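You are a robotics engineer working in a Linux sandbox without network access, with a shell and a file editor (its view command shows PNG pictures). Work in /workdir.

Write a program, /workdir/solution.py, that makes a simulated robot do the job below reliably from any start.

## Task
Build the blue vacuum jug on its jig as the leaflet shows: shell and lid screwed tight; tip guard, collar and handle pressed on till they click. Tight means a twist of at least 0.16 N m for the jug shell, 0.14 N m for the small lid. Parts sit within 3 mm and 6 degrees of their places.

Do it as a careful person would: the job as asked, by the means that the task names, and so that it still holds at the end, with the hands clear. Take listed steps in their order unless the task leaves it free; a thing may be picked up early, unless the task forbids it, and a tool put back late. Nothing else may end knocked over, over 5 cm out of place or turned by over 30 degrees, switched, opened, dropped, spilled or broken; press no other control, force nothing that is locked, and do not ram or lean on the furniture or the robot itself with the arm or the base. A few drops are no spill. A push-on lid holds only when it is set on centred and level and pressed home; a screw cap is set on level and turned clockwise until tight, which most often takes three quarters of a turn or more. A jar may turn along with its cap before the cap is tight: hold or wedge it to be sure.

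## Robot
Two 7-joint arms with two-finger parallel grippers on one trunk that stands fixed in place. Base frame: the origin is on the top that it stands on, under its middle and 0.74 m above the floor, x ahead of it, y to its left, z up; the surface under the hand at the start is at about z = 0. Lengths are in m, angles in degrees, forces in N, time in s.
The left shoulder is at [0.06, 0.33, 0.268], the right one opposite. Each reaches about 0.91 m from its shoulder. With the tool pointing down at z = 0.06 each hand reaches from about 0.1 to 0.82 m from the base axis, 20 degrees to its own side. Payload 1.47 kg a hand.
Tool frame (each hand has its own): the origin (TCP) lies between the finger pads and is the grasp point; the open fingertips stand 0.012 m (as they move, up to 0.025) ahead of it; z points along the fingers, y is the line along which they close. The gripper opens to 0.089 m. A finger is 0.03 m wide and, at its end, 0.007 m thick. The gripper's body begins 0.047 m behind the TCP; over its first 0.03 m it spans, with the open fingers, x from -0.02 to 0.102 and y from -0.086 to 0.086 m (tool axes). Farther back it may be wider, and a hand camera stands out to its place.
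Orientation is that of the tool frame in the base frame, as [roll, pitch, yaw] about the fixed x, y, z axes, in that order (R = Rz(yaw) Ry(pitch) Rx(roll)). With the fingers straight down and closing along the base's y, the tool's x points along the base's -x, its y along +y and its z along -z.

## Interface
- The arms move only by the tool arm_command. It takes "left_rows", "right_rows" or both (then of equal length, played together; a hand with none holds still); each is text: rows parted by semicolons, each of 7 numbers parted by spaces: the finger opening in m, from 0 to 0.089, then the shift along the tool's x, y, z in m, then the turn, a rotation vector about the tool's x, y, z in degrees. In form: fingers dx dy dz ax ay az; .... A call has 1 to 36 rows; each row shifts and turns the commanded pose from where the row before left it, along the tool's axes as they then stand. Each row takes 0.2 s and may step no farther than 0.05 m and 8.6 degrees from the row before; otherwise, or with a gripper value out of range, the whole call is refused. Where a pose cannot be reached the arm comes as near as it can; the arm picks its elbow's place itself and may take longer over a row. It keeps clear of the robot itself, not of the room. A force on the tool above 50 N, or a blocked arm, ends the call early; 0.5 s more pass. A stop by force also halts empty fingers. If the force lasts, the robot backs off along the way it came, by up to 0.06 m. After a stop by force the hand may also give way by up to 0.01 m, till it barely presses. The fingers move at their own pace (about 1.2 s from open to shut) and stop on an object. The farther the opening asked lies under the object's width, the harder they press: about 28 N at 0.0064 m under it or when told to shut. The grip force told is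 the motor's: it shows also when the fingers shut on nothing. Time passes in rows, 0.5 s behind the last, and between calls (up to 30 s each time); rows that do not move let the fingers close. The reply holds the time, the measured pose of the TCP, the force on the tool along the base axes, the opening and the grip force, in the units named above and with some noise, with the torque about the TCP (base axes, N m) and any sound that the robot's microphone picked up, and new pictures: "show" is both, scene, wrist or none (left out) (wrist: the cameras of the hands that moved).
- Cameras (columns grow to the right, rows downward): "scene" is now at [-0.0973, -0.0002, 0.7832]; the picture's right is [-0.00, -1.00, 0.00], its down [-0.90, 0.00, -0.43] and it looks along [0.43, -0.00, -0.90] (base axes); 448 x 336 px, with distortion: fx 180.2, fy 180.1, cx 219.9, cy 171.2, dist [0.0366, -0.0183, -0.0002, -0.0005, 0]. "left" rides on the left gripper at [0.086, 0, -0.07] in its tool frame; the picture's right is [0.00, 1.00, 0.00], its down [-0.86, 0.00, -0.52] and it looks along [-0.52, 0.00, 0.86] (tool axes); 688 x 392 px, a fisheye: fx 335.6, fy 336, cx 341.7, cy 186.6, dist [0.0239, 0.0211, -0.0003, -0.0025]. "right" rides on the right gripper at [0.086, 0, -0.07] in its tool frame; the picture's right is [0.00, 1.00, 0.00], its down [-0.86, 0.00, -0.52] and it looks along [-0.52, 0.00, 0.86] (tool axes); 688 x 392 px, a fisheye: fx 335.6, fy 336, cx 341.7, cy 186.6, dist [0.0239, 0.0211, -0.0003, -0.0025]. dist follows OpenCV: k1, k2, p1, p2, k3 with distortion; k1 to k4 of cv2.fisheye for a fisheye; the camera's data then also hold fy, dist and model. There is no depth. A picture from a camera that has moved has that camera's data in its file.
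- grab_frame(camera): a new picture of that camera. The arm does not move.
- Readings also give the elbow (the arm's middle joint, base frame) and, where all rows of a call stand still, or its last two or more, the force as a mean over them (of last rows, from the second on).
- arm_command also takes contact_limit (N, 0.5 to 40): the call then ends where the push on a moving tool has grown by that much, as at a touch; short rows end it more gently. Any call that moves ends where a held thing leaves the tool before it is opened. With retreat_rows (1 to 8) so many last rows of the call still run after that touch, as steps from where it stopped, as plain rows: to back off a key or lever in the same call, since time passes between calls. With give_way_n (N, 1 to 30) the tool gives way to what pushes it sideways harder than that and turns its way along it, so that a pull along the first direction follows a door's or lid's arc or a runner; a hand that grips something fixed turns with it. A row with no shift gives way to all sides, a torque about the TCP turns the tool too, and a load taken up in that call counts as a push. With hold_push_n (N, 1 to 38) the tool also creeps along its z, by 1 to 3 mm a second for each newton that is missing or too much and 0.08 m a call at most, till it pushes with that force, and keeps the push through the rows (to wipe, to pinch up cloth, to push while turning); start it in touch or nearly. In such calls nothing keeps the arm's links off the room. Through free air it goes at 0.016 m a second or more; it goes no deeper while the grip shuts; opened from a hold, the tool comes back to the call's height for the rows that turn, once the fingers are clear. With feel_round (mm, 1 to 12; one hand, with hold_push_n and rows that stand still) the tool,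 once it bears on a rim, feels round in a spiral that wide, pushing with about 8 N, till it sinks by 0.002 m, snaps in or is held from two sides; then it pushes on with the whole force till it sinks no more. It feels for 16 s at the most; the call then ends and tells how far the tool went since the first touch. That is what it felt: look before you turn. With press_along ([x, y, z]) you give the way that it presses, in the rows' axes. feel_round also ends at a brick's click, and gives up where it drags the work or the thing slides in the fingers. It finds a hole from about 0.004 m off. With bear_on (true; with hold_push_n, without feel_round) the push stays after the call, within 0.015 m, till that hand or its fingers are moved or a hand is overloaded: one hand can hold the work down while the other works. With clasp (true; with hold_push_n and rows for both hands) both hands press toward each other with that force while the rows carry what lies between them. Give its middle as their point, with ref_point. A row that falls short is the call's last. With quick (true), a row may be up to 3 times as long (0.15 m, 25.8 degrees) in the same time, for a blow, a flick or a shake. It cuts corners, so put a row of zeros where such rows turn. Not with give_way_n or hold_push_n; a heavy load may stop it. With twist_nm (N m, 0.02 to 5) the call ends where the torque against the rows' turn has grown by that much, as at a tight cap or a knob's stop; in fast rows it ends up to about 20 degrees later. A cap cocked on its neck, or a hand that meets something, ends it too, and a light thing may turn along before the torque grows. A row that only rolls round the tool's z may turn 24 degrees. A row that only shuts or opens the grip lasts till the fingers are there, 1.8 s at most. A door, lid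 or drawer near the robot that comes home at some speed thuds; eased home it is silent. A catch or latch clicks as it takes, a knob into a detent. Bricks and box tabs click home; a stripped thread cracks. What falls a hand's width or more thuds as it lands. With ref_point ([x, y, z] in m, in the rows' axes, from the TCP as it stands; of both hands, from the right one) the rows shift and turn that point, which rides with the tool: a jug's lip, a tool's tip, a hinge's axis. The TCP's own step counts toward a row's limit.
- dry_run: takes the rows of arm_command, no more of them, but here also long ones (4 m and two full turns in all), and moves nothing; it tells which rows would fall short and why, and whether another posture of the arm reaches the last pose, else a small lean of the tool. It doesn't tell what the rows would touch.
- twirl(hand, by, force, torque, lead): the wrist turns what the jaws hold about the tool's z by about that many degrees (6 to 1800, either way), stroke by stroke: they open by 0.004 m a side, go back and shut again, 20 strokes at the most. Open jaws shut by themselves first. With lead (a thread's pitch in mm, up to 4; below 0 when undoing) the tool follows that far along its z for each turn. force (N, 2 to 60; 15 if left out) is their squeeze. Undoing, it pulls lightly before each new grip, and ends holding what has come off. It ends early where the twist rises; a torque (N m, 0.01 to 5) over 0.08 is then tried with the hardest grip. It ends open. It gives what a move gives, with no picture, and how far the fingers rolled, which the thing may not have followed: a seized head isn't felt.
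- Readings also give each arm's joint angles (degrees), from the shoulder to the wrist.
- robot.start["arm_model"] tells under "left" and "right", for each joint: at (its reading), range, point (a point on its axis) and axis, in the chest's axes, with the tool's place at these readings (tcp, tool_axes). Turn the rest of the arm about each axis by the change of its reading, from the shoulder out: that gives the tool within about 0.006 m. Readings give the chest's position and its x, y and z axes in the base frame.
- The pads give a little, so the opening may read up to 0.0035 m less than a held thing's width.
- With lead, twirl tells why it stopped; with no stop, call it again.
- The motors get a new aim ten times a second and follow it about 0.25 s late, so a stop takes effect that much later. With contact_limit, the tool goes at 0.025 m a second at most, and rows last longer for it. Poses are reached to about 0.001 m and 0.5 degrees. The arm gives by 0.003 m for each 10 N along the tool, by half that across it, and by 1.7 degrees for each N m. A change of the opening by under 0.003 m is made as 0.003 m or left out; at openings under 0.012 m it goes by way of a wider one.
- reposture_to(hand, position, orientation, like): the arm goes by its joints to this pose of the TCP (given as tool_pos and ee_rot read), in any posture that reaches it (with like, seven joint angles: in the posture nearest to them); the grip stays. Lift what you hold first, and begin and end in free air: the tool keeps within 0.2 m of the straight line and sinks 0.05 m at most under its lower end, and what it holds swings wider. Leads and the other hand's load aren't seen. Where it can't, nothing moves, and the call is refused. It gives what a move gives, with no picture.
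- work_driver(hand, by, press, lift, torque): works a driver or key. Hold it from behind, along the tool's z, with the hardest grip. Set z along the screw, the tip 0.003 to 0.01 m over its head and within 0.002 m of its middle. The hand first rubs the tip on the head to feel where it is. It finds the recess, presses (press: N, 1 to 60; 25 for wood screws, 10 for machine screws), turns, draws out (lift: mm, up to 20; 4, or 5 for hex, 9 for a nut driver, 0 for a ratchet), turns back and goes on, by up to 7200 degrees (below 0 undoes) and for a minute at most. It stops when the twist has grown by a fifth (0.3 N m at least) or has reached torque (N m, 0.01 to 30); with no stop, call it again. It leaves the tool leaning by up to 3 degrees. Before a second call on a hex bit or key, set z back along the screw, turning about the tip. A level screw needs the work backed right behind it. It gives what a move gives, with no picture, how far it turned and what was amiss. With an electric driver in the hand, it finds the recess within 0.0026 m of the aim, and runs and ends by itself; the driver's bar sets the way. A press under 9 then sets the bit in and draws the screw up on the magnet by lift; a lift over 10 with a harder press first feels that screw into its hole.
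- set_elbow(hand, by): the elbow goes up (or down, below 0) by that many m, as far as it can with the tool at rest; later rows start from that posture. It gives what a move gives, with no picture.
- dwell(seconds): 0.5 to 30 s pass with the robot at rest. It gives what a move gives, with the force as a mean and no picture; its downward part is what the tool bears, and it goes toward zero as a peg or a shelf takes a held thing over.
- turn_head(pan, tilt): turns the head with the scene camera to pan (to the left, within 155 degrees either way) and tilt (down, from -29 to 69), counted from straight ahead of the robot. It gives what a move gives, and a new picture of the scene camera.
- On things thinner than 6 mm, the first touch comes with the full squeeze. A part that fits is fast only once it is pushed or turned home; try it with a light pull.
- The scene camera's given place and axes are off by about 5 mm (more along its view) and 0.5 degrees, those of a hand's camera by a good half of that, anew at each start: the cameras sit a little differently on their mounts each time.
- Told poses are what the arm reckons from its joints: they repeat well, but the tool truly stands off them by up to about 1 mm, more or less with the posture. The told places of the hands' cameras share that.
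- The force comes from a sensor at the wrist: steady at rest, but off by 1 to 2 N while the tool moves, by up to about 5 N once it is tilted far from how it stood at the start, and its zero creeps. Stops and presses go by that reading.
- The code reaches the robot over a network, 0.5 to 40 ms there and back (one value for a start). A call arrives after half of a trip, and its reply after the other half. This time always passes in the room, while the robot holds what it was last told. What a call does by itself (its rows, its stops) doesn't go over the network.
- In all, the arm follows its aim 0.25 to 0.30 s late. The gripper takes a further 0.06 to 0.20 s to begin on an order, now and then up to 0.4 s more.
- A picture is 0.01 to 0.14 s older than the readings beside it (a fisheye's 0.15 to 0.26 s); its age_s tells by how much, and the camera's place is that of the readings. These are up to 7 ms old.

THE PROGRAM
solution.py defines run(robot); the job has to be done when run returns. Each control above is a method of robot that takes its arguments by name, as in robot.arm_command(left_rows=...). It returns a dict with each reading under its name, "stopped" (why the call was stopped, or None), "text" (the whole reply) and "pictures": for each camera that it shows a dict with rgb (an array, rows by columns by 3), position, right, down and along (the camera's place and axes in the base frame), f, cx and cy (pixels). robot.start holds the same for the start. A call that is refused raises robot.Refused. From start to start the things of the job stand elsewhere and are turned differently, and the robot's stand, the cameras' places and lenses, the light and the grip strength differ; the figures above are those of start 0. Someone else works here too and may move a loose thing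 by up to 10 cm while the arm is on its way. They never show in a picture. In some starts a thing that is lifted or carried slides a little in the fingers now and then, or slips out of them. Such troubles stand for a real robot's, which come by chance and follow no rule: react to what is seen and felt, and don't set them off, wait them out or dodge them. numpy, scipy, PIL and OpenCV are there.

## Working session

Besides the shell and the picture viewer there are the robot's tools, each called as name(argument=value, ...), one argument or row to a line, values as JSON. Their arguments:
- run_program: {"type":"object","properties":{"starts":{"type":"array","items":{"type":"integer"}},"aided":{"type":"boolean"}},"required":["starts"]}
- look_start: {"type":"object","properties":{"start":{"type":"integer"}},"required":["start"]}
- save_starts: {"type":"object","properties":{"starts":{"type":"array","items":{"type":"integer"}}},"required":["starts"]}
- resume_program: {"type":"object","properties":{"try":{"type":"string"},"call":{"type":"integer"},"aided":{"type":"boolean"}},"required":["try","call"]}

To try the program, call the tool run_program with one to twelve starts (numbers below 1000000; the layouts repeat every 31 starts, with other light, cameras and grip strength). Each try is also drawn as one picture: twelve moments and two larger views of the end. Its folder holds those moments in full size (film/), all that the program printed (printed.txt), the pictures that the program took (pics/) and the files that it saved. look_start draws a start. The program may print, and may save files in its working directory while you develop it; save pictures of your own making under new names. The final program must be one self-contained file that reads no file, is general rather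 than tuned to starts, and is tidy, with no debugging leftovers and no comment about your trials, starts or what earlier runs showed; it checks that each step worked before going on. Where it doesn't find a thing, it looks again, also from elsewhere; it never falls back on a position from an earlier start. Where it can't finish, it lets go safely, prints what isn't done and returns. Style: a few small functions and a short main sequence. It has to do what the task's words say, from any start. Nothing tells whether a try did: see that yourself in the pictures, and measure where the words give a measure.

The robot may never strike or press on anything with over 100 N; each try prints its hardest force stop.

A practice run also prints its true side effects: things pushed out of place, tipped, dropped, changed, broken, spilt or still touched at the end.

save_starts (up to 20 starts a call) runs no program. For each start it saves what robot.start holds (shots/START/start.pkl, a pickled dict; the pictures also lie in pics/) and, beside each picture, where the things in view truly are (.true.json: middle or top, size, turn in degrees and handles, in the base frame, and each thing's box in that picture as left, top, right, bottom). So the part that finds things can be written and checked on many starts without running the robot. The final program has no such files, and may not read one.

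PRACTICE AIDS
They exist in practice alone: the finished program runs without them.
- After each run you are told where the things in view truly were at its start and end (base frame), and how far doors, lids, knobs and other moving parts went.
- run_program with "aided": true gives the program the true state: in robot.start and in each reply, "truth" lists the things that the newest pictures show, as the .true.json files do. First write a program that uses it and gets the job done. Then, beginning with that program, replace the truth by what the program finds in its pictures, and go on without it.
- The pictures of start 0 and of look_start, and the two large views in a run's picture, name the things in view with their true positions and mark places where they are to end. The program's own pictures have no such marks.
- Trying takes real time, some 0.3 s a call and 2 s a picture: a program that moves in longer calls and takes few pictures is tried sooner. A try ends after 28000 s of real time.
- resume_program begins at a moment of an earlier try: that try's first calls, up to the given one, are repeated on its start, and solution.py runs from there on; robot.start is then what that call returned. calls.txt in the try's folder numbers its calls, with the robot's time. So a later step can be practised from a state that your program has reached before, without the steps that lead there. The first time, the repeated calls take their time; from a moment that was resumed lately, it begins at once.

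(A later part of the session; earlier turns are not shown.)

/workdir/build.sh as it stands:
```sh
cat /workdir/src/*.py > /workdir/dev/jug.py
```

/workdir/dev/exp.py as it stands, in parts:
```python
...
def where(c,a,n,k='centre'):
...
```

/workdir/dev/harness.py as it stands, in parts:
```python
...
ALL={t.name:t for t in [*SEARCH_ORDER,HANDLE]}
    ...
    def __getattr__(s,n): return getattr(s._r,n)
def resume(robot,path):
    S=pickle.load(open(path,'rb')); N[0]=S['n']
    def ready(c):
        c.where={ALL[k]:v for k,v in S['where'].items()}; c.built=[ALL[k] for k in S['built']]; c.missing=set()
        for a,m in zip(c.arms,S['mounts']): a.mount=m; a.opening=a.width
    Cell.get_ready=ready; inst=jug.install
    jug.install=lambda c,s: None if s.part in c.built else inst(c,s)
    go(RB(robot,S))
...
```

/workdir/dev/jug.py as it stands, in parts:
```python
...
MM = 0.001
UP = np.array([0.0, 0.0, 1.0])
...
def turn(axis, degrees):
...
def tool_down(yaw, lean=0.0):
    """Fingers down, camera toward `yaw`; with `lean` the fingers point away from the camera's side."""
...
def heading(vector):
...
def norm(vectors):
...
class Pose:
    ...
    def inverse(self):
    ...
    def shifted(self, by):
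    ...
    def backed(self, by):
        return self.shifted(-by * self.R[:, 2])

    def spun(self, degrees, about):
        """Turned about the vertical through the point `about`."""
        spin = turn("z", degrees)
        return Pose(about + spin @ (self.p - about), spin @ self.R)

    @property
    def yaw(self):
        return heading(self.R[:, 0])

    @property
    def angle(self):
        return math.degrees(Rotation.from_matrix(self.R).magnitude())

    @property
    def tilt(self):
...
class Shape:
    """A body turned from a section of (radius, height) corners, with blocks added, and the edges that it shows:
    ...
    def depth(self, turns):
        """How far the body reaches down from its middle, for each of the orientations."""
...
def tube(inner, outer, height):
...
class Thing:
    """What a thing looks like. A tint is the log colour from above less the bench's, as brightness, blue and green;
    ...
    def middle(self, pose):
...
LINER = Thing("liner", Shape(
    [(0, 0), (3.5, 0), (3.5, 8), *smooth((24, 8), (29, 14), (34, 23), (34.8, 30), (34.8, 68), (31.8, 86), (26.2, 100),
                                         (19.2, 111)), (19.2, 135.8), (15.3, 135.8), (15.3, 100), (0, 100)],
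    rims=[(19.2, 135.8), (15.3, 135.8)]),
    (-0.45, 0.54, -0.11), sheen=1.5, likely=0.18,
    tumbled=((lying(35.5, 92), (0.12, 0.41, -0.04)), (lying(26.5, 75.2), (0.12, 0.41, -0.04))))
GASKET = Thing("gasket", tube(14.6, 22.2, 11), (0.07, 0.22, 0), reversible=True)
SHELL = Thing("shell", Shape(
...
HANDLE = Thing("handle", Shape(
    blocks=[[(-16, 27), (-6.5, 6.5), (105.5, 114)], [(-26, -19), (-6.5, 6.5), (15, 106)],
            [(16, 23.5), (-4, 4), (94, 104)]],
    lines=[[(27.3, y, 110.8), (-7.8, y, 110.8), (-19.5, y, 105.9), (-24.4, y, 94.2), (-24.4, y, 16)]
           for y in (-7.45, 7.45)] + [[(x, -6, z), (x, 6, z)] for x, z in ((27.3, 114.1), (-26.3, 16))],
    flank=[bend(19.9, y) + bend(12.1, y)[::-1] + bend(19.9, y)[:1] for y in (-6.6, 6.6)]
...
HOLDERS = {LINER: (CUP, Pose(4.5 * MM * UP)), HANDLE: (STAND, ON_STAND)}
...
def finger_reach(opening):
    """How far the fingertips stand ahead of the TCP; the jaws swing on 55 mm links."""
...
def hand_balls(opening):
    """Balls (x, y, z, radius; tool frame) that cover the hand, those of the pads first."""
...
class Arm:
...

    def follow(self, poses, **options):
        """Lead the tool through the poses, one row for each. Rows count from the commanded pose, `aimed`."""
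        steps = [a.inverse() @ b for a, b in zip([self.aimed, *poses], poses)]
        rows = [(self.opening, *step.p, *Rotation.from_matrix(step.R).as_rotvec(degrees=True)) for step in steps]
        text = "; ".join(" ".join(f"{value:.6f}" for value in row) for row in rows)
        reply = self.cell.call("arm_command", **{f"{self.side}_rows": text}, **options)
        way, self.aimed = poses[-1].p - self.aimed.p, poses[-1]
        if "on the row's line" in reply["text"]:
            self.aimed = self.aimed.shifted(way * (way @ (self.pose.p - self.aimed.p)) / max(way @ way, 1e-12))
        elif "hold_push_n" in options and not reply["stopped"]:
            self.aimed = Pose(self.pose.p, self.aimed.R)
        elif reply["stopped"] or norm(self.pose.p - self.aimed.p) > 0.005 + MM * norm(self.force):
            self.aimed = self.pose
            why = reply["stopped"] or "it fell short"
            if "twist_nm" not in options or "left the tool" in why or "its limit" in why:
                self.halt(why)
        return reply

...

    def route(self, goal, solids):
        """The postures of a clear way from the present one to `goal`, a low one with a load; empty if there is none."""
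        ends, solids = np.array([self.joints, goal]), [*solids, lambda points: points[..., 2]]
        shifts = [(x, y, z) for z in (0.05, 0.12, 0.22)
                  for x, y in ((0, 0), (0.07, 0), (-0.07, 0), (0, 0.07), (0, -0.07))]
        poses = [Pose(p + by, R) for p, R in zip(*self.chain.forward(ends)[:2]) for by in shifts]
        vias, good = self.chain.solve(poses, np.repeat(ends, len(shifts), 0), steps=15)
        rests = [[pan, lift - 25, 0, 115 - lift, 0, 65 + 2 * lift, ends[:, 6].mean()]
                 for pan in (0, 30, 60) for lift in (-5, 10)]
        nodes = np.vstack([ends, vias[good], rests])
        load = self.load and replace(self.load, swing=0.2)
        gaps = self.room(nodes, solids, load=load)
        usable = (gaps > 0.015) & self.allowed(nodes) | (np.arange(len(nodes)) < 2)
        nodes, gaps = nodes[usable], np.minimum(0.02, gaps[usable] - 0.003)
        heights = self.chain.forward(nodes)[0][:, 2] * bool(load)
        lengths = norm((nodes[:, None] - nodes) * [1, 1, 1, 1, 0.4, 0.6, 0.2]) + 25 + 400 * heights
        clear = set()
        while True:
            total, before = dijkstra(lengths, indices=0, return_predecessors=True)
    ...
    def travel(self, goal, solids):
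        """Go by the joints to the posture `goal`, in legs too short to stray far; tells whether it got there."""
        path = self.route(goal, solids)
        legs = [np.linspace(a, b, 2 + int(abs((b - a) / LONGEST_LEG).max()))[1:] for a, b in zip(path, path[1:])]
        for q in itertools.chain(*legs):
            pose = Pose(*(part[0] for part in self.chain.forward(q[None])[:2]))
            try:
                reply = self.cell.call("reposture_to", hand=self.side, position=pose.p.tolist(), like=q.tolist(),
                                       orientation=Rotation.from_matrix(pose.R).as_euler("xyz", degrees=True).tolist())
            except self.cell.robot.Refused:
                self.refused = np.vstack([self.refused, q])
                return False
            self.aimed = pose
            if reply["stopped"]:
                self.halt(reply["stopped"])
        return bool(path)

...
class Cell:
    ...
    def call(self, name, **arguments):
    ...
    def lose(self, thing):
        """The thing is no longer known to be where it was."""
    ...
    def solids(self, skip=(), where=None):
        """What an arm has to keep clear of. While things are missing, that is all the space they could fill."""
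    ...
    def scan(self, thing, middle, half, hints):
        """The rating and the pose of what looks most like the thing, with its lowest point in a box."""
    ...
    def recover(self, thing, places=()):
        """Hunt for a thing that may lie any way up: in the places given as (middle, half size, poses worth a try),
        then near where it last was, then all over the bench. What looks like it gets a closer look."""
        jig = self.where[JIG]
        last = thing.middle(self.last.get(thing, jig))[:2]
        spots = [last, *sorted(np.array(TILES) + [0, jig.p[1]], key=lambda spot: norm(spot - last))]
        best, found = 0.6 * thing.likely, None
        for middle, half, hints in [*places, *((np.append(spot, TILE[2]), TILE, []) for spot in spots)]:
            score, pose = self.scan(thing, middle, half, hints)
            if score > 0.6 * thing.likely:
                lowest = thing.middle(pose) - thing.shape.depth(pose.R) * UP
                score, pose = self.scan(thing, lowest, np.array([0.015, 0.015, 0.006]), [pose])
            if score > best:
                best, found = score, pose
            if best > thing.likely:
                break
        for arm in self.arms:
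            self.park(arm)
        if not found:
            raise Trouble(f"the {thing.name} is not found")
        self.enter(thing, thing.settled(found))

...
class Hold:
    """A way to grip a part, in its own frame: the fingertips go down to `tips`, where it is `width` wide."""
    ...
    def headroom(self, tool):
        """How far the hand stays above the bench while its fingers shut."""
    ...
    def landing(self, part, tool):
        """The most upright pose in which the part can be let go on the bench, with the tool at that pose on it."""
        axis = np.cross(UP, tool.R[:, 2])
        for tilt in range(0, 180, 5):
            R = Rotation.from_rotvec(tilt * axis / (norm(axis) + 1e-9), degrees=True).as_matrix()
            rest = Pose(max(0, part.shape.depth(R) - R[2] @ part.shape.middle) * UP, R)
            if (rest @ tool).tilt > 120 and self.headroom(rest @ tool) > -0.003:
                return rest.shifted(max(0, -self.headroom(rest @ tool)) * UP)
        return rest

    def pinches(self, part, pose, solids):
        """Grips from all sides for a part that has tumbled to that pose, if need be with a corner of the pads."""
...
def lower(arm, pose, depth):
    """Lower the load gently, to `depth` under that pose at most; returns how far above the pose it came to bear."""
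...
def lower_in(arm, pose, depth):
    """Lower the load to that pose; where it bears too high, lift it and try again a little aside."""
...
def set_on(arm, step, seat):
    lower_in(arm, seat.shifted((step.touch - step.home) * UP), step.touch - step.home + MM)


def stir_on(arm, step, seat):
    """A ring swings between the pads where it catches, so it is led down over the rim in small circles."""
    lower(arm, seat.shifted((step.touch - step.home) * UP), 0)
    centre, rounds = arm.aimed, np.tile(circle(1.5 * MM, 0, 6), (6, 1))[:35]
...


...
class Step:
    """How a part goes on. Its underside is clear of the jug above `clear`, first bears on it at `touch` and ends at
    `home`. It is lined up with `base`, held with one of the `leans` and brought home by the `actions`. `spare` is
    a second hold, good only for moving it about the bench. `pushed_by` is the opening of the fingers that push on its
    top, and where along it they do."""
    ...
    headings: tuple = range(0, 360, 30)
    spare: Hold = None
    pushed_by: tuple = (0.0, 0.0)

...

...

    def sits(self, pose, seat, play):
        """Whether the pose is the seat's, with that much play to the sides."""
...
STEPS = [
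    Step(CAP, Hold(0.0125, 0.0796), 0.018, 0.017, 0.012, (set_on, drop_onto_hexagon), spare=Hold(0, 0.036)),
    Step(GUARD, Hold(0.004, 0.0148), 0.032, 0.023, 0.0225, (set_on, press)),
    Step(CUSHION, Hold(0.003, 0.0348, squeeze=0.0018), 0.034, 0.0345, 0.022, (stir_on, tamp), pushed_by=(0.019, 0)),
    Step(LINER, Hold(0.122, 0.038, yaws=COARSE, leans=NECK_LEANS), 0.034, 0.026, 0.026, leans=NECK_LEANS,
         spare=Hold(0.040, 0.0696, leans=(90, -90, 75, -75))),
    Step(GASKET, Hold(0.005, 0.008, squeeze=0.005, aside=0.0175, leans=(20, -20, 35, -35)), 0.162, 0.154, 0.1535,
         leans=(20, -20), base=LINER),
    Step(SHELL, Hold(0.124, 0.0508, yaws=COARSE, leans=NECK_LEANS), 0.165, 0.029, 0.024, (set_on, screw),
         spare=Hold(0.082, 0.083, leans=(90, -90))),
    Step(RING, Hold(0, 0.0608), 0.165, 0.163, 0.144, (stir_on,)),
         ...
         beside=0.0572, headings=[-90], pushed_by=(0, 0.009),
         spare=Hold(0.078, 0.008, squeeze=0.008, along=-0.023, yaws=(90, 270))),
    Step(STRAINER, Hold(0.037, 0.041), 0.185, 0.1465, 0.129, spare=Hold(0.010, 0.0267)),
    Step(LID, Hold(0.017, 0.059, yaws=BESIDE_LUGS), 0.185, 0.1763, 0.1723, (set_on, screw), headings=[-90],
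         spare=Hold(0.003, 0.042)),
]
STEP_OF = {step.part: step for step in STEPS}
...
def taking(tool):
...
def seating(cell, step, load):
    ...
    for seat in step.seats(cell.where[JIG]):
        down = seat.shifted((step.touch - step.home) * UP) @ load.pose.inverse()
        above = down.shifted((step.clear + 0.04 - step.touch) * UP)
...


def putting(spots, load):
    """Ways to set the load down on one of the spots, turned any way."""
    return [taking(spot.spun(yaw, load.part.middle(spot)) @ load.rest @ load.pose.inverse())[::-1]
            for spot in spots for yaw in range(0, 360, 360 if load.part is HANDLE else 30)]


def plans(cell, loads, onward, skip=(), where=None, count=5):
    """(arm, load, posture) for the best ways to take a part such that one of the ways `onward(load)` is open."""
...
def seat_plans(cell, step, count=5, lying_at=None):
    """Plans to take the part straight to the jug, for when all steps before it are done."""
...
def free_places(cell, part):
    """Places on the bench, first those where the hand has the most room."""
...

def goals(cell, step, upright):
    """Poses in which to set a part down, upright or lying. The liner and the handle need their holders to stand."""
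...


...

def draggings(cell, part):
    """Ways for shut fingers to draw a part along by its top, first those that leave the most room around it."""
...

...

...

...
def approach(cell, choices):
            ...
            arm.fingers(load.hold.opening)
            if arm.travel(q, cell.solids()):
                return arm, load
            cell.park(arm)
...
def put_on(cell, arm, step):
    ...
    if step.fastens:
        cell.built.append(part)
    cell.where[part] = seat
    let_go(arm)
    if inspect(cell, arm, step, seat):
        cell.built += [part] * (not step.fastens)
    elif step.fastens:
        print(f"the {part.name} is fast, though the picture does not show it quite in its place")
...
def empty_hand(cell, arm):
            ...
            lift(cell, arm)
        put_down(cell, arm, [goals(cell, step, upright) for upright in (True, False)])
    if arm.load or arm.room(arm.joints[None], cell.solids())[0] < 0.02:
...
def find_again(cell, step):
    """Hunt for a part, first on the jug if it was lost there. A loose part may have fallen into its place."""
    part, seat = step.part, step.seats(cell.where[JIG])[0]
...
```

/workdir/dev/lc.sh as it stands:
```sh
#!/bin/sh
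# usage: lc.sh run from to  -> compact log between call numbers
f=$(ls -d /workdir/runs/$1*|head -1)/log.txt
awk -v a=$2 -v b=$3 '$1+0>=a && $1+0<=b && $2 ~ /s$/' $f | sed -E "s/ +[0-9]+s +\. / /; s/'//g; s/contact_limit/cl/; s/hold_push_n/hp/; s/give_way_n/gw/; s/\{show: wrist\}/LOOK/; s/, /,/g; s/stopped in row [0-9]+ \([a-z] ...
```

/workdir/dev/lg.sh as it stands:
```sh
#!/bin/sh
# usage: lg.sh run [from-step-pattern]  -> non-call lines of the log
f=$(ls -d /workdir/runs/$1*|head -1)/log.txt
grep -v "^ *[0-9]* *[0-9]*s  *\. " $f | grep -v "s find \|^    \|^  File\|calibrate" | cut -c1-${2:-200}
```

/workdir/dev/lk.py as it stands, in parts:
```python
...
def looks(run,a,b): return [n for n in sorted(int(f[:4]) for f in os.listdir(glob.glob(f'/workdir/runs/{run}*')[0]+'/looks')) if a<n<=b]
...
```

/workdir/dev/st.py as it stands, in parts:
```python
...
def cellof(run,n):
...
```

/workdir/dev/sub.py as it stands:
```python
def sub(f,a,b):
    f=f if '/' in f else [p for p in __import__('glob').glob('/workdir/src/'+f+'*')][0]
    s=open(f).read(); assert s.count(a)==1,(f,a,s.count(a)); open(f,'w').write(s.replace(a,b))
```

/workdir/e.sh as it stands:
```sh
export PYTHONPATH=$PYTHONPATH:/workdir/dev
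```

```bash
cd /workdir && . ./e.sh && python - <<'E'
from sub import sub
# gasket
sub('2','''GASKET = Thing("gasket", tube(14.6, 22.2, 11), (0.07, 0.22, 0), reversible=True)''',
'''GASKET = Thing("gasket", Shape(
    [(19.2, 0), (22.2, 0), (22.2, 11), (14.6, 11), (14.6, 8.5), (19.2, 8.5)],
    rims=[(19.2, 0), (22.2, 0), (22.2, 11), (14.6, 11)]), (0.07, 0.22, 0))''')
# rows / dry run
sub('4','''    def follow(self, poses, **options):
        """Lead the tool through the poses, one row for each. Rows count from the commanded pose, `aimed`."""
        steps = [a.inverse() @ b for a, b in zip([self.aimed, *poses], poses)]
        rows = [(self.opening, *step.p, *Rotation.from_matrix(step.R).as_rotvec(degrees=True)) for step in steps]
        text = "; ".join(" ".join(f"{value:.6f}" for value in row) for row in rows)
        reply = self.cell.call("arm_command", **{f"{self.side}_rows": text}, **options)
''','''    def rows(self, poses):
        """One row for each of the poses. Rows count from the commanded pose, `aimed`."""
        steps = [a.inverse() @ b for a, b in zip([self.aimed, *poses], poses)]
        rows = [(self.opening, *step.p, *Rotation.from_matrix(step.R).as_rotvec(degrees=True)) for step in steps]
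        return {f"{self.side}_rows": "; ".join(" ".join(f"{value:.6f}" for value in row) for row in rows)}

    def can_follow(self, poses):
        """Whether the robot would let the tool go on through the poses. If not, this posture is shunned from now on."""
        short = "fall short" in self.cell.robot.dry_run(**self.rows(poses))["text"]
        if short:
            self.refused = np.vstack([self.refused, self.joints])
        return not short

    def follow(self, poses, **options):
        """Lead the tool through the poses."""
        reply = self.cell.call("arm_command", **self.rows(poses), **options)
''')
sub('7','''            if arm.travel(q, cell.solids()):
                return arm, load''','''            if arm.travel(q, cell.solids()) and arm.can_follow(taking(cell.where[load.part] @ load.pose.inverse())):
                return arm, load''')
# swing fallback
sub('4','''    def route(self, goal, solids):
        """The postures of a clear way from the present one to `goal`, a low one with a load; empty if there is none."""''',
'''    def route(self, goal, solids, swing=0.2):
        """The postures of a clear way from the present one to `goal`, a low one with a load; empty if there is none."""''')
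sub('4','replace(self.load, swing=0.2)','replace(self.load, swing=swing)')
sub('4','''        path = self.route(goal, solids)
        legs''','''        path = self.route(goal, solids) or self.route(goal, solids, swing=0.05)
        legs''')
# recover
sub('5','''                score, pose = self.scan(thing, lowest, np.array([0.015, 0.015, 0.006]), [pose])
''','''                closer = self.scan(thing, lowest, np.array([0.015, 0.015, 0.006]), [pose])
                score, pose = closer if closer[0] > 0.75 * score else (0.75 * score, pose)
''')
# engaged
sub('7','''    """Hunt for a part, first on the jug if it was lost there. A loose part may have fallen into its place."""''',
'''    """Hunt for a part, first on the jug if it was lost there. It may have fallen into its place or onto its thread."""''')
sub('7','''        cell.built.append(part)


def make_room''','''        cell.built.append(part)
    if screw in step.actions and step.sits(cell.where[part], step.first_touch(seat), 0.003):
        cell.engaged = part


def make_room''')
sub('6','''    @property
    def fastens(self):''','''    def first_touch(self, seat):
        return seat.shifted((self.touch - self.home) * UP)

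    @property
    def fastens(self):''')
sub('6','lower_in(arm, seat.shifted((step.touch - step.home) * UP), step','lower_in(arm, step.first_touch(seat), step')
sub('6','lower(arm, seat.shifted((step.touch - step.home) * UP), 0)','lower(arm, step.first_touch(seat), 0)')
sub('6','down = seat.shifted((step.touch - step.home) * UP) @ load','down = step.first_touch(seat) @ load')
# spares
sub('6','''brought home by the `actions`. `spare` is
    a second hold, good only for moving it about the bench.''','''brought home by the `actions`. `spares` are
    further holds, good only for moving it about the bench.''')
sub('6','    spare: Hold = None\n','    spares: tuple = ()\n')
sub('6','spare=Hold(0, 0.036))','spares=[Hold(0, 0.036)])')
sub('6','spare=Hold(0.040, 0.0696, leans=(90, -90, 75, -75)))','spares=[Hold(0.040, 0.0696, leans=(90, -90, 75, -75))])')
sub('6','leans=(20, -20), base=LINER),','leans=(20, -20), base=LINER, spares=[Hold(-0.002, 0.0034, squeeze=0.0034, aside=0.0205)]),')
sub('6','spare=Hold(0.082, 0.083, leans=(90, -90)))','spares=[Hold(0.082, 0.083, leans=(90, -90))])')
sub('6','spare=Hold(0.078, 0.008, squeeze=0.008, along=-0.023, yaws=(90, 270))),','''spares=[Hold(0.078, 0.008, squeeze=0.008, along=-0.023, yaws=(90, 270)),
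                 Hold(0.078, 0.0149, along=-0.023, yaws=(0, 180))]),''')
sub('6','spare=Hold(0.010, 0.0267))','spares=[Hold(0.010, 0.0267)])')
sub('6','spare=Hold(0.003, 0.042))','spares=[Hold(0.003, 0.042)])')
sub('6','''    """Ways to set the load down on one of the spots, turned any way."""
    return [taking(spot.spun(yaw, load.part.middle(spot)) @ load.rest @ load.pose.inverse())[::-1]
            for spot in spots for yaw in range(0, 360, 360 if load.part is HANDLE else 30)]
''','''    return [taking(spot @ load.rest @ load.pose.inverse())[::-1] for spot in spots]
''')
s=open('src/6_steps.py').read()
a=s.index('def goals('); b=s.index('def draggings(')
s=s[:a]+'''def turned_round(part, spots):
    return [spot.spun(yaw, part.middle(spot)) for spot in spots for yaw in range(0, 360, 30)]


def standings(cell, step):
    """Poses in which to stand a part up: in its holder if it needs one, else where it can be put on from."""
    if step.part in HOLDERS:
        stand, inside = HOLDERS[step.part]
        return turned_round(step.part, [cell.where[stand] @ inside])[:1 if step.part is HANDLE else None]
    spots = (Pose(place) for place in free_places(cell, step.part) if seat_plans(cell, step, 1, Pose(place)))
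    return turned_round(step.part, itertools.islice(spots, 5))


def lyings(cell, part, pose):
    """Poses in which to lay a part down, tilted as at that pose unless it has its own way to lie."""
    R = (part.tumbled[0][0] if part.tumbled else pose).R
    above = part.shape.depth(R) * UP - R @ part.shape.middle
    return turned_round(part, [Pose(place + above, R) for place in itertools.islice(free_places(cell, part), 5)])


def holder(part, spots):
    """The thing that a part is set into at those spots, if any."""
    return HOLDERS[part][:1] if part in HOLDERS and spots[0].tilt < 45 else ()


def rightings(cell, step, pose):
    """Lists of grips by which a part at that pose may be stood up or brought nearer to that, the better ones first."""
    yield step.hold.loads(step.part, step.hold.leans)
    most = 1 if step.part is HANDLE else max(pose.tilt - 20, 30)
    for hold in () if step.part.tumbled else (step.hold, *step.spares):
        yield [load for load in hold.pinches(step.part, pose, cell.solids([step.part])) if load.rest.tilt < most]


def shiftings(cell, step, pose):
    """Lists of grips by which a part that lies at that pose may be moved, to lie much as it does."""
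    for hold in (step.hold, *step.spares):
        if step.part.tumbled:
            yield hold.loads(step.part, hold.leans)
        else:
            yield [replace(load, rest=Pose(), cost=(180 - (pose @ load.pose.inverse()).tilt) / 30)
                   for load in hold.pinches(step.part, pose, cell.solids([step.part]))]


def move_plans(cell, step, pose, grips, spots):
    """Plans to move a part from that pose to one of the spots, by the first list of `grips` that allows of any."""
    for loads in grips(cell, step, pose) if spots else ():
        found = plans(cell, loads, lambda load: putting(spots, load), holder(step.part, spots),
                      {**cell.where, step.part: pose})
        if found:
            return found
    return []


def restage_plans(cell, step):
    """Plans to stand a part up in a better place or else to lay it where that can be done, and the poses to aim for."""
    pose, stands = cell.where[step.part], standings(cell, step)
    found = move_plans(cell, step, pose, rightings, stands)
    if found or pose.tilt < 45:
        return found, stands
    spots = lyings(cell, step.part, pose)
    if not step.part.tumbled:
        spots = list(itertools.islice((s for s in spots[::2] if move_plans(cell, step, s, rightings, stands)), 3))
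    return move_plans(cell, step, pose, shiftings, spots), spots


'''+s[b:]
open('src/6_steps.py','w').write(s)
sub('7','[goals(cell, step, upright) for upright in (True, False)])','[standings(cell, step), lyings(cell, step.part, arm.load_pose)])')
E
sh build.sh; awk 'length>120' dev/jug.py; grep -n "goals(\|\.spare\b\|restagings" dev/jug.py dev/harness.py dev/inject.py
cat > /tmp/d3.py <<'E'
from st import *
import time
c=cellof('064_start220',949); step=STEP_OF[HANDLE]
def rep(c,step):
    t=time.time(); f,sp=restage_plans(c,step); pose=c.where[step.part]
    print(step.part.name,round(time.time()-t,1),'s',len(sp),[(a.side,'w',l.hold.width,'lean',round(180-(pose@l.pose.inverse()).tilt),'rest',round(l.rest.tilt),round(180-(l.rest@l.pose.inverse()).tilt),round(l.rest.p[2]*1000)) for a,l,q in f[:3]],[(s.p.round(2).tolist(),round(s.tilt),round(heading(s.R[:,2]))) for s in sp[:3]])
for n in (1157,1076,998):
    c.where[HANDLE]=pickle.load(open(f'/tmp/h{n}.pkl','rb')); rep(c,step)
c=cellof('064_start224',413)
for p in ([.251,.395],[.546,.484],[.2,.1],[.45,-.35]):
    c.where[GASKET]=Pose([*p,0.011],turn('y',180)); rep(c,STEP_OF[GASKET])
E
python /tmp/d3.py
```

```text
handle 4.6 s 3 [('right', 'w', 0.008, 'lean', 25, 'rest', 0, 115, 0), ('right', 'w', 0.008, 'lean', 15, 'rest', 0, 105, 0), ('right', 'w', 0.008, 'lean', 5, 'rest', 0, 95, 0)] [([0.12, -0.07, 0.01], 90, -45), ([0.1, -0.13, 0.01], 90, 15), ([0.2, -0.09, 0.01], 90, 15)]
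handle 4.0 s 3 [('right', 'w', 0.008, 'lean', 15, 'rest', 0, 105, 0), ('right', 'w', 0.008, 'lean', 15, 'rest', 0, 105, 0), ('right', 'w', 0.008, 'lean', 5, 'rest', 0, 95, 0)] [([0.12, -0.07, 0.01], 90, -45), ([0.1, -0.13, 0.01], 90, 15), ([0.27, -0.01, 0.01], 90, -105)]
handle 1.2 s 1 [('right', 'w', 0.0149, 'lean', 8, 'rest', 0, 55, 0), ('right', 'w', 0.0149, 'lean', 8, 'rest', 0, 55, 0), ('right', 'w', 0.0149, 'lean', 18, 'rest', 0, 45, 0)] [([0.37, -0.15, 0.0], 0, 0)]
gasket 6.8 s 60 [('left', 'w', 0.0034, 'lean', 35, 'rest', 90, 55, 22), ('left', 'w', 0.0034, 'lean', 35, 'rest', 90, 55, 24), ('left', 'w', 0.0034, 'lean', 35, 'rest', 90, 55, 22)] [([0.48, -0.39, 0.0], 0, 0), ([0.48, -0.39, 0.0], 0, 0), ([0.48, -0.39, 0.0], 0, 0)]
gasket 6.8 s 60 [('left', 'w', 0.0034, 'lean', 35, 'rest', 90, 55, 22), ('left', 'w', 0.0034, 'lean', 35, 'rest', 90, 55, 22), ('left', 'w', 0.0034, 'lean', 35, 'rest', 90, 55, 22)] [([0.48, -0.39, 0.0], 0, 0), ([0.48, -0.39, 0.0], 0, 0), ([0.48, -0.39, 0.0], 0, 0)]
gasket 5.4 s 60 [('left', 'w', 0.0034, 'lean', 35, 'rest', 90, 55, 22), ('left', 'w', 0.0034, 'lean', 35, 'rest', 90, 55, 24), ('left', 'w', 0.0034, 'lean', 35, 'rest', 90, 55, 22)] [([0.48, -0.39, 0.0], 0, 0), ([0.48, -0.39, 0.0], 0, 0), ([0.48, -0.39, 0.0], 0, 0)]
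gasket 7.1 s 60 [('right', 'w', 0.0034, 'lean', 35, 'rest', 90, 55, 22), ('right', 'w', 0.0034, 'lean', 35, 'rest', 90, 55, 22), ('right', 'w', 0.0034, 'lean', 35, 'rest', 90, 55, 22)] [([0.48, -0.39, 0.0], 0, 0), ([0.48, -0.39, 0.0], 0, 0), ([0.48, -0.39, 0.0], 0, 0)]
```

```bash
cd /workdir && . ./e.sh && cat > /tmp/d4.py <<'E'
from st import *
pose=Pose([.3,.3,0.011],turn('y',180)); part=GASKET
far=[lambda p: np.ones(p.shape[:-1])]
for tips in (-0.002,-0.003,-0.004):
  hold=Hold(tips, 0.0034, squeeze=0.0034, aside=0.0205,yaws=(0,))
  print(tips,[(round(180-(pose@l.pose.inverse()).tilt),'camup' if (pose@l.pose.inverse()).R[2,0]>0 else 'dn',round(l.rest.tilt),round(l.cost,1)) for l in hold.pinches(part,pose,far) if l.rest.tilt<110])
hold=Hold(-0.002, 0.0034, squeeze=0.0034, aside=0.0205,yaws=(0,)); shut=hand_balls(hold.width)-[0,0,0,2.5*MM]
for lean in (-125,-135,-145,125,135,145):
    R=tool_down(0,lean); point=[0,0,0.002]+hold.aside*R[:,1]
    print(lean,[(round(hold.headroom(pose@t)*1000,1),round(gap(shut,t,[part.shape.distance])*1000,1),round(hold.landing(part,t).tilt)) for t in [Pose(point+R@[e,0,d-finger_reach(hold.width)],R) for e,d in PAD_SPOTS]])
E
python /tmp/d4.py
```

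```text
-0.002 [(15, 'dn', 110, 31.4), (25, 'dn', 100, 29.3), (25, 'dn', 100, 29.9), (35, 'dn', 90, 27.1), (35, 'dn', 90, 27.7), (55, 'camup', 85, 26.6), (45, 'camup', 95, 28.8), (35, 'camup', 100, 29.3), (35, 'camup', 100, 29.9), (25, 'camup', 110, 31.4), (25, 'camup', 110, 32.0)]
-0.003 [(15, 'dn', 110, 31.4), (15, 'dn', 110, 32.0), (25, 'dn', 100, 29.3), (25, 'dn', 100, 29.9), (35, 'dn', 90, 27.1), (35, 'dn', 90, 27.7), (55, 'camup', 85, 26.0), (55, 'camup', 85, 26.6), (45, 'camup', 95, 28.2), (45, 'camup', 95, 28.8), (35, 'camup', 100, 29.3), (35, 'camup', 100, 29.9), (25, 'camup', 110, 31.4), (25, 'camup', 110, 32.0)]
-0.004 [(15, 'dn', 110, 31.4), (15, 'dn', 110, 32.0), (25, 'dn', 100, 27.7), (25, 'dn', 100, 29.3), (25, 'dn', 100, 29.9), (35, 'dn', 90, 27.1), (35, 'dn', 90, 27.7), (45, 'dn', 80, 25.5), (55, 'camup', 85, 26.0), (55, 'camup', 85, 26.6), (45, 'camup', 95, 28.2), (45, 'camup', 95, 28.8), (35, 'camup', 100, 29.3), (35, 'camup', 100, 29.9), (25, 'camup', 110, 29.8), (25, 'camup', 110, 31.4), (25, 'camup', 110, 32.0)]
-125 [(np.float64(-34.7), np.float64(-2.5), 70), (np.float64(-33.0), np.float64(-4.5), 70), (np.float64(-40.1), np.float64(-2.4), 70), (np.float64(-27.0), np.float64(-0.2), 70), (np.float64(-41.4), np.float64(-5.0), 70), (np.float64(-23.4), np.float64(2.3), 70)]
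-135 [(np.float64(-12.0), np.float64(-2.7), 80), (np.float64(-9.9), np.float64(-4.8), 80), (np.float64(-16.2), np.float64(-2.3), 80), (np.float64(-4.9), np.float64(1.1), 80), (np.float64(-16.9), np.float64(-5.0), 80), (np.float64(-1.4), np.float64(2.5), 80)]
-145 [(np.float64(-6.2), np.float64(-3.0), 90), (np.float64(-3.7), np.float64(-2.7), 90), (np.float64(-9.1), np.float64(-1.4), 90), (np.float64(0.1), np.float64(1.2), 90), (np.float64(-9.2), np.float64(-2.0), 90), (np.float64(3.4), np.float64(2.5), 90)]
125 [(np.float64(-7.9), np.float64(-2.5), 80), (np.float64(-6.2), np.float64(-4.5), 80), (np.float64(-0.2), np.float64(-0.2), 85), (np.float64(-13.3), np.float64(-2.4), 75), (np.float64(3.4), np.float64(2.3), 85), (np.float64(-14.6), np.float64(-5.0), 75)]
135 [(np.float64(-7.3), np.float64(-2.7), 90), (np.float64(-5.1), np.float64(-4.8), 90), (np.float64(-0.2), np.float64(1.1), 95), (np.float64(-11.5), np.float64(-2.3), 85), (np.float64(3.3), np.float64(2.5), 95), (np.float64(-12.2), np.float64(-5.0), 85)]
145 [(np.float64(-6.2), np.float64(-3.0), 100), (np.float64(-3.7), np.float64(-2.7), 100), (np.float64(0.1), np.float64(1.2), 100), (np.float64(-9.1), np.float64(-1.4), 95), (np.float64(3.4), np.float64(2.5), 100), (np.float64(-9.2), np.float64(-2.0), 95)]
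```

```bash
cd /workdir && . ./e.sh && python - <<'E'
from sub import sub
sub('6','''        """The most upright pose in which the part can be let go on the bench, with the tool at that pose on it."""''',
'''        """The most upright pose in which the part can be let go on the bench, with the tool at that pose on it.
        The more it would still lean, the higher above the bench that may be."""''')
sub('6','if (rest @ tool).tilt > 120 and self.headroom(rest @ tool) > -0.003:','if (rest @ tool).tilt > 107 and self.headroom(rest @ tool) > -(3 + tilt / 5) * MM:')
sub('6','Hold(-0.002, 0.0034,','Hold(-0.004, 0.0034,')
s=open('dev/harness.py').read()
s=s.replace("def resume(robot,path):","def resume(robot,path,lost={}):").replace("        for a,m in zip(c.arms,S['mounts']): a.mount=m; a.opening=a.width\n","        for a,m in zip(c.arms,S['mounts']): a.mount=m; a.opening=a.width\n        for k,p in lost.items(): c.where[ALL[k]]=Pose(p); c.lose(ALL[k])\n")
open('dev/harness.py','w').write(s)
E
sh build.sh; python /tmp/d3.py | cut -c1-200; cat > solution.py <<'E'
import sys; sys.path.insert(0,'/workdir/dev')
import harness, jug
def run(robot):
    jug.STEPS[5:]=[]
    harness.resume(robot,'/workdir/runs/064_start224/state_413.pkl',{'gasket':[.25,.395,0]})
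E
sed -n '464,468p' runs/064_start224/calls.txt
```

```text
handle 2.0 s 3 [('right', 'w', 0.008, 'lean', 15, 'rest', 0, 105, 0), ('right', 'w', 0.008, 'lean', 5, 'rest', 0, 95, 0), ('right', 'w', 0.008, 'lean', 25, 'rest', 0, 115, 0)] [([0.12, -0.07, 0.01], 9
handle 1.7 s 3 [('right', 'w', 0.008, 'lean', 15, 'rest', 0, 105, 0), ('right', 'w', 0.008, 'lean', 15, 'rest', 0, 105, 0), ('right', 'w', 0.008, 'lean', 5, 'rest', 0, 95, 0)] [([0.12, -0.07, 0.01], 9
handle 1.2 s 1 [('right', 'w', 0.0149, 'lean', 8, 'rest', 0, 55, 0), ('right', 'w', 0.0149, 'lean', 8, 'rest', 0, 55, 0), ('right', 'w', 0.0149, 'lean', 3, 'rest', 0, 65, 0)] [([0.37, -0.15, 0.0], 0, 
gasket 7.2 s 60 [('left', 'w', 0.0034, 'lean', 35, 'rest', 75, 70, 34), ('left', 'w', 0.0034, 'lean', 35, 'rest', 75, 70, 36), ('left', 'w', 0.0034, 'lean', 35, 'rest', 75, 70, 34)] [([0.48, -0.39, 0.
gasket 7.3 s 60 [('left', 'w', 0.0034, 'lean', 35, 'rest', 75, 70, 34), ('left', 'w', 0.0034, 'lean', 35, 'rest', 75, 70, 34), ('left', 'w', 0.0034, 'lean', 35, 'rest', 75, 70, 34)] [([0.48, -0.39, 0.
gasket 5.5 s 60 [('left', 'w', 0.0034, 'lean', 35, 'rest', 75, 70, 34), ('left', 'w', 0.0034, 'lean', 35, 'rest', 75, 70, 36), ('left', 'w', 0.0034, 'lean', 35, 'rest', 75, 70, 34)] [([0.48, -0.39, 0.
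gasket 7.7 s 60 [('right', 'w', 0.0034, 'lean', 35, 'rest', 75, 70, 34), ('right', 'w', 0.0034, 'lean', 35, 'rest', 75, 70, 34), ('right', 'w', 0.0034, 'lean', 35, 'rest', 75, 70, 34)] [([0.48, -0.39,
464 752.1 s reposture_to
465 753.8 s reposture_to
466 755.6 s reposture_to
467 759.4 s arm_command
468 760.8 s reposture_to
```

resume_program(
  try="064_start224",
  call=466,
  aided=true,
)

```text
start 224: the program ran to its end; ended at 1734 s after 560 calls; force stops 0; side effects: none; picture: runs/068_start224/film.png
truly, at the start (base frame, m): small base cap middle [0.404, 0.291, 0.01], turned -161.0 degrees; rubber cushion middle [0.159, 0.312, 0.006], turned -138.0 degrees; glass liner middle [0.473, 0.459, 0.068], turned -152.0 degrees; neck gasket middle [0.181, 0.435, 0.006], turned 108.0 degrees; trim ring middle [0.503, -0.206, 0.002], turned 125.0 degrees; short strainer middle [0.169, -0.111, 0.021], turned 168.0 degrees; tip guard middle [0.296, 0.434, 0.006], turned 91.0 degrees; jug shell middle [0.411, 0.127, 0.043], turned 37.0 degrees; spout collar middle [0.342, -0.039, 0.018], turned 5.0 degrees; jug handle middle [0.415, -0.151, 0.064], turned 90.0 degrees; small lid middle [0.257, -0.297, 0.016], turned -172.0 degrees; leaflet middle [0.584, 0.11, 0.133], turned -90.0 degrees
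truly, at the end (base frame, m): small base cap middle [0.281, 0.11, 0.022], turned 150.0 degrees; rubber cushion middle [0.281, 0.11, 0.028], turned -58.0 degrees; glass liner middle [0.371, 0.144, 0.042], turned 94.0 degrees; neck gasket middle [0.293, 0.111, 0.035], turned -142.0 degrees; trim ring middle [0.503, -0.206, 0.002], turned 125.0 degrees; short strainer middle [0.169, -0.111, 0.021], turned 168.0 degrees; jug shell middle [0.34, 0.549, 0.068], turned 79.0 degrees; spout collar middle [0.342, -0.039, 0.018], turned 5.0 degrees; jug handle middle [0.415, -0.151, 0.064], turned 90.0 degrees; small lid middle [0.327, -0.311, 0.016], turned 180.0 degrees; leaflet middle [0.584, 0.11, 0.133], turned -90.0 degrees
moving the gasket to a free place
moving the gasket to a free place
moving the gasket to a free place
moving the gasket to a free place
moving the gasket to a free place
gasket: it is not seen in its place
gasket: no arm can reach it
gasket: no arm can reach it
gasket: no arm can reach it
EXC SystemError('dev abort')
```

```bash
cd /workdir && sh dev/lg.sh 068_start224 175 | grep -v "h0.16" | head -70
```

```text
413  594s === STEP gasket
440  643s scan gasket at [0.25 0.4  0.  ] h0.015 [0.64, 0.63, 0.62, 0.62] [250.8 395.1  11.8] t176.8 y-90.3 | err [0.1 0.1 0.4] truth t180 y24.0
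443  649s recover gasket [250.8 395.1  12.2] t176.8 y-173.7
443  657s PRINT moving the gasket to a free place
443  657s take gasket right lean 125 rest 75 37 cost 23.9 [ 53.  51.  30. 111.  19. -38. -39.]
451  672s close_look gasket [0.39, 0.73] [250.8 393.7  12.2] t176.8 y-164.1 | err [ 0.1 -1.2  0.7] truth t180 y24.0
455  678s close_look gasket [0.64, 0.63] [250.9 394.1  12.2] t176.8 y-164.1 | err [ 0.2 -0.9  0.7] truth t180 y24.0
469  709s refit gasket [0.3, 0.44, 0.57] moved [ 0.1 -0.3 -2. ] [0. 0. 0.] | err [ 1.5 -1.  -1.5] truth t74 y-143.0
473  716s lower -3.2
476  719s restage gasket True [ 480.  -390.8   37.2] t75.0 y44.6
503  763s scan gasket at [ 0.46 -0.37 -0.  ] h0.015 [0.69, 0.68, 0.68, 0.68] [ 463.2 -370.8   11.3] t179.2 y110.8 | err [ 0.1 -0.8 -0.2] truth t180 y-153.0
505  767s recover gasket [ 463.2 -370.8   11.3] t179.2 y5.3
505  775s PRINT moving the gasket to a free place
505  775s take gasket right lean 145 rest 75 34 cost 23.9 [-7. 35.  0. 93. -2. 87. -2.]
509  786s close_look gasket [0.47, 0.84] [ 464.3 -370.1   11.3] t179.2 y8.2 | err [ 1.2 -0.1 -0.2] truth t180 y-153.0
513  790s close_look gasket [0.54, 0.65] [ 463.6 -369.8   11.3] t179.2 y8.2 | err [ 0.5  0.2 -0.2] truth t180 y-153.0
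522  815s refit gasket [0.0, 0.29, 0.4] moved [-0.2 -0.4 -1.5] [ 0.  0. -0.] | err [ 0.4 -0.2  0. ] truth t74 y39.0
525  820s lower -3.5
528  823s restage gasket True [ 480.  -390.8   34.3] t75.0 y-114.3
558  866s scan gasket at [ 0.47 -0.36  0.  ] h0.015 [0.69, 0.68, 0.68, 0.68] [ 467.1 -360.8   10.9] t179.5 y-24.8 | err [ 0.1 -0.8 -0.6] truth t180 y-13.0
560  870s recover gasket [ 467.1 -360.8   11.2] t179.5 y30.8
560  879s PRINT moving the gasket to a free place
560  879s take gasket right lean 145 rest 75 34 cost 23.9 [-8. 35.  0. 94.  1. 87.  1.]
564  889s close_look gasket [0.47, 0.84] [ 468.6 -360.2   11.2] t179.5 y21.5 | err [ 1.5 -0.2 -0.3] truth t180 y-13.0
569  894s close_look gasket [0.52, 0.6] [ 467.9 -359.6   11.2] t179.5 y21.5 | err [ 0.8  0.4 -0.3] truth t180 y-13.0
578  920s refit gasket [0.02, 0.28, 0.22] moved [0. 0. 0.] [0. 0. 0.] | err [0.5 2.6 0.8] truth t77 y-97.0
581  926s lower -8.5
584  928s restage gasket True [ 480.  -390.8   34.3] t75.0 y-152.9
614  974s scan gasket at [ 0.47 -0.35 -0.  ] h0.015 [0.69, 0.68, 0.68, 0.68] [ 472.2 -353.5   11.2] t179.6 y68.2 | err [ 0.2 -0.5 -0.3] truth t180 y114.0
616  978s recover gasket [ 472.2 -353.5   11.2] t179.6 y119.3
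616  988s PRINT moving the gasket to a free place
616  988s take gasket right lean 145 rest 75 34 cost 23.8 [-7. 35.  0. 94.  2. 86.  3.]
620  998s close_look gasket [0.48, 0.65] [ 473.4 -352.8   11.2] t179.6 y126.9 | err [ 1.4  0.1 -0.3] truth t180 y114.0
625 1002s close_look gasket [0.53, 0.54] [ 473.7 -352.7   11.2] t179.6 y126.9 | err [ 1.7  0.3 -0.3] truth t180 y114.0
634 1025s refit gasket [0.16, 0.25, 0.59] moved [-0.1 -0.  -2.1] [ 0.  -0.8 -0. ] | err [ 0.4 -1.3  0.6] truth t76 y-175.0
637 1030s lower -2.5
640 1033s restage gasket True [ 480.  -390.8   34.3] t75.0 y177.7
670 1079s scan gasket at [ 0.49 -0.39 -0.  ] h0.015 [0.6, 0.59, 0.59, 0.59] [ 487.8 -391.2   21.6] t90.4 y117.8 | err [-0.3 -1.1 -0.4] truth t90 y-157.0
672 1084s recover gasket [ 487.8 -391.2   22.3] t90.4 y-67.2
672 1088s PRINT moving the gasket to a free place
672 1088s take gasket left lean 35 rest 0 0 cost 1.2 [  61.   50.    0.   85. -137.   24.  102.]
680 1101s close_look gasket [0.66, 0.83] [ 487.9 -390.8   22.3] t90.4 y-66.6 | err [-0.3 -0.7  0.2] truth t90 y-157.0
685 1106s close_look gasket [0.5, 0.46] [ 487.7 -391.    22.3] t90.4 y-66.6 | err [-0.5 -0.9  0.2] truth t90 y-157.0
698 1130s refit gasket [0.48, 0.52, 0.61] moved [0.  0.1 0.2] [ 0. -0. -0.] | err [-0.8  2.4 -0.8] truth t2 y-128.0
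702 1136s lower 0.1
705 1140s restage gasket True [280.  309.2   0. ] t0.0 y180.0
706 1142s take gasket left lean 20 rest 0 0 cost 0.7 [  3. -14.   0. 155.  -3.  59.  -5.]
710 1146s close_look gasket [0.19, 0.8] [281.1 306.6   0. ] t0.0 y180.0 | err [ 0.1 -0.4 -0.5] truth t0 y-127.0
714 1150s close_look gasket [0.64, 0.64] [281.2 306.6   0. ] t0.0 y180.0 | err [ 0.2 -0.4 -0.5] truth t0 y-127.0
723 1166s refit gasket [0.24, 0.66, 0.68] moved [0.3 0.3 0.5] [-0. -0. -0.] | err [ 0.6  0.2 -0. ] truth t1 y-159.0
723 1166s line_up [0.08] [279.9 109.7 153.5] t0.0 y150.2 shift [0.4 0.5 0. ]
725 1170s lower -0.7
729 1174s inspect gasket False [0.03] [ 5.  -4.4 -0.1] t0.6 y-0.0 | err [-15.2   5.  123.9] truth t22 y-142.0
729 1174s PRINT gasket: it is not seen in its place
742 1196s scan gasket at [0.28 0.11 0.17] h0.04 [0.0, 0.0, 0.0, 0.0] [285.2 114.2 154. ] t5.7 y0.4 | err [ -7.3   3.3 124.5] truth t22 y-142.0
798 1296s scan gasket at [ 0.34 -0.04  0.01] h0.015 [0.3, 0.29, 0.29, 0.28] [342.2 -39.9   7.7] t4.2 y-169.7 | err [  49.3 -150.6  -21.9] truth t22 y-142.0
821 1337s scan gasket at [0.23 0.12 0.01] h0.015 [0.18, 0.0, 0.0, 0.0] [224.7 108.7  32.2] t103.0 y94.7 | err [-62.9  -2.3  -4.1] truth t22 y-142.0
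853 1393s scan gasket at [0.26 0.08 0.01] h0.015 [0.0, 0.0, 0.0, 0.0] [256.5  79.4  23.1] t51.4 y-90.1 | err [-34.2 -27.9  -8.4] truth t22 y-142.0
885 1448s scan gasket at [0.42 0.17 0.02] h0.015 [0.0, 0.0, 0.0, 0.0] [424.9 166.2  46.9] t87.9 y26.5 | err [129.8  60.3  12.1] truth t22 y-142.0
957 1576s scan gasket at [0.03 0.73 0.  ] h0.015 [0.47, 0.47, 0.45, 0.45] [ 30.6 728.2  26.7] t65.8 y-24.3 
961 1582s recover gasket [ 30.6 728.2  26.7] t65.8 y90.1
961 1593s restage gasket False [ 30.6 728.2  26.7] t65.8 y90.1
963 1603s PRINT gasket: no arm can reach it
963 1613s restage gasket False [ 30.6 728.2  26.7] t65.8 y90.1
965 1623s PRINT gasket: no arm can reach it
965 1633s restage gasket False [ 30.6 728.2  26.7] t65.8 y90.1
967 1643s PRINT gasket: no arm can reach it
967 1643s Traceback (most recent call last):
jug.Trouble: no arm can reach it
```

```bash
cd /workdir && . ./e.sh && python - <<'E'
from lk import *
prev=None
for n in looks('068_start224',0,730):
    t=pickle.load(open(f'runs/068_start224/looks/{n:04d}.pkl','rb'))['truth'].get('glass liner')
    if t and (prev is None or norm(np.array(t['centre'])-prev)>0.002): print(n,t['centre'],t['tilt']); prev=np.array(t['centre'])
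    elif t: last=n; print(n,end=' ')
E
grep -n "heard" runs/068_start224/log.txt | cut -c1-60,200-330 | head; sh dev/lc.sh 068_start224 468 477 170
```

```text
418 [0.28, 0.11, 0.094] 0
421 423 426 432 435 437 440 451 455 [0.371, 0.144, 0.042] 111
458 469 482 485 487 490 495 498 500 503 509 513 516 522 537 540 542 545 550 553 555 558 564 569 572 578 593 596 598 601 606 609 611 614 620 625 628 634 649 652 654 657 662 665 667 670 680 685 689 698 710 714 717 723 729 370:726 1172s    . arm l 2  1282.1 [0.2915, 0.1228, 0.1869] 
468 rep r 1 852.3 [0.4818,-0.419,0.1031] [-179.9,49.9,-39.9] q15.6 F [-0.7,-1.1,0.1] M [0.1,-0.09,-0.15] w 0.0028 24.7 
469 arm r 1 LOOK 853.0 [0.4808,-0.4188,0.1037] [-179.9,50.0,-40.0] q15.6 F [-0.8,-1.0,0.2] M [0.07,-0.11,-0.14] w 0.0028 24.8 
469 709s refit gasket [0.3,0.44,0.57] moved [ 0.1 -0.3 -2. ] [0. 0. 0.] | err [ 1.5 -1. -1.5] truth t74 y-143.0
470 arm r 2 854.3 [0.4804,-0.4174,0.0826] [-179.9,50.0,-40.0] q15.0 F [-0.8,-0.8,0.6] M [0.03,-0.13,-0.12] w 0.0028 25.3 
471 arm r 1 855.0 [0.4806,-0.4189,0.0812] [-179.9,50.0,-40.0] q14.9 F [-0.9,-0.9,0.4] M [0.05,-0.14,-0.14] w 0.0028 25.0 
472 arm r 3 {cl: 6} 856.5 [0.4799,-0.4191,0.0564] [-179.8,49.9,-40.0] q14.2 F [-0.9,-0.8,0.4] M [0.05,-0.14,-0.13] w 0.0028 24.3 
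473 arm r 6 {cl: 4} 858.2 [0.4798,-0.419,0.0387] [-179.9,50.0,-40.0] q13.8 F [-0.5,-0.7,0.3] M [0.05,-0.1,-0.1] w 0.0028 24.9 
473 716s lower -3.2
474 arm r 2 859.3 [0.4797,-0.419,0.0386] [-179.9,50.0,-40.0] q13.8 F [-0.6,-0.9,0.6] M [0.05,-0.12,-0.12] w 0.012 0.1 
475 arm r 3 860.5 [0.4867,-0.424,0.0462] [-179.9,49.9,-40.1] q14.1 F [-0.8,-1.0,0.3] M [0.08,-0.11,-0.15] w 0.012 0.0 
476 arm r 3 861.6 [0.5129,-0.4469,0.0757] [-179.9,49.9,-40.0] q15.2 F [-0.8,-0.9,0.1] M [0.08,-0.09,-0.13] w 0.012 0.0 
476 719s restage gasket True [ 480. -390.8 37.2] t75.0 y44.6
477 rep r 1 864.0 [0.4584,-0.3988,0.2791] [-174.3,24.5,-18.1] q4.6 F [-0.6,-0.6,-0.2] M [0.09,-0.08,-0.04] w 0.012 0.1 
```

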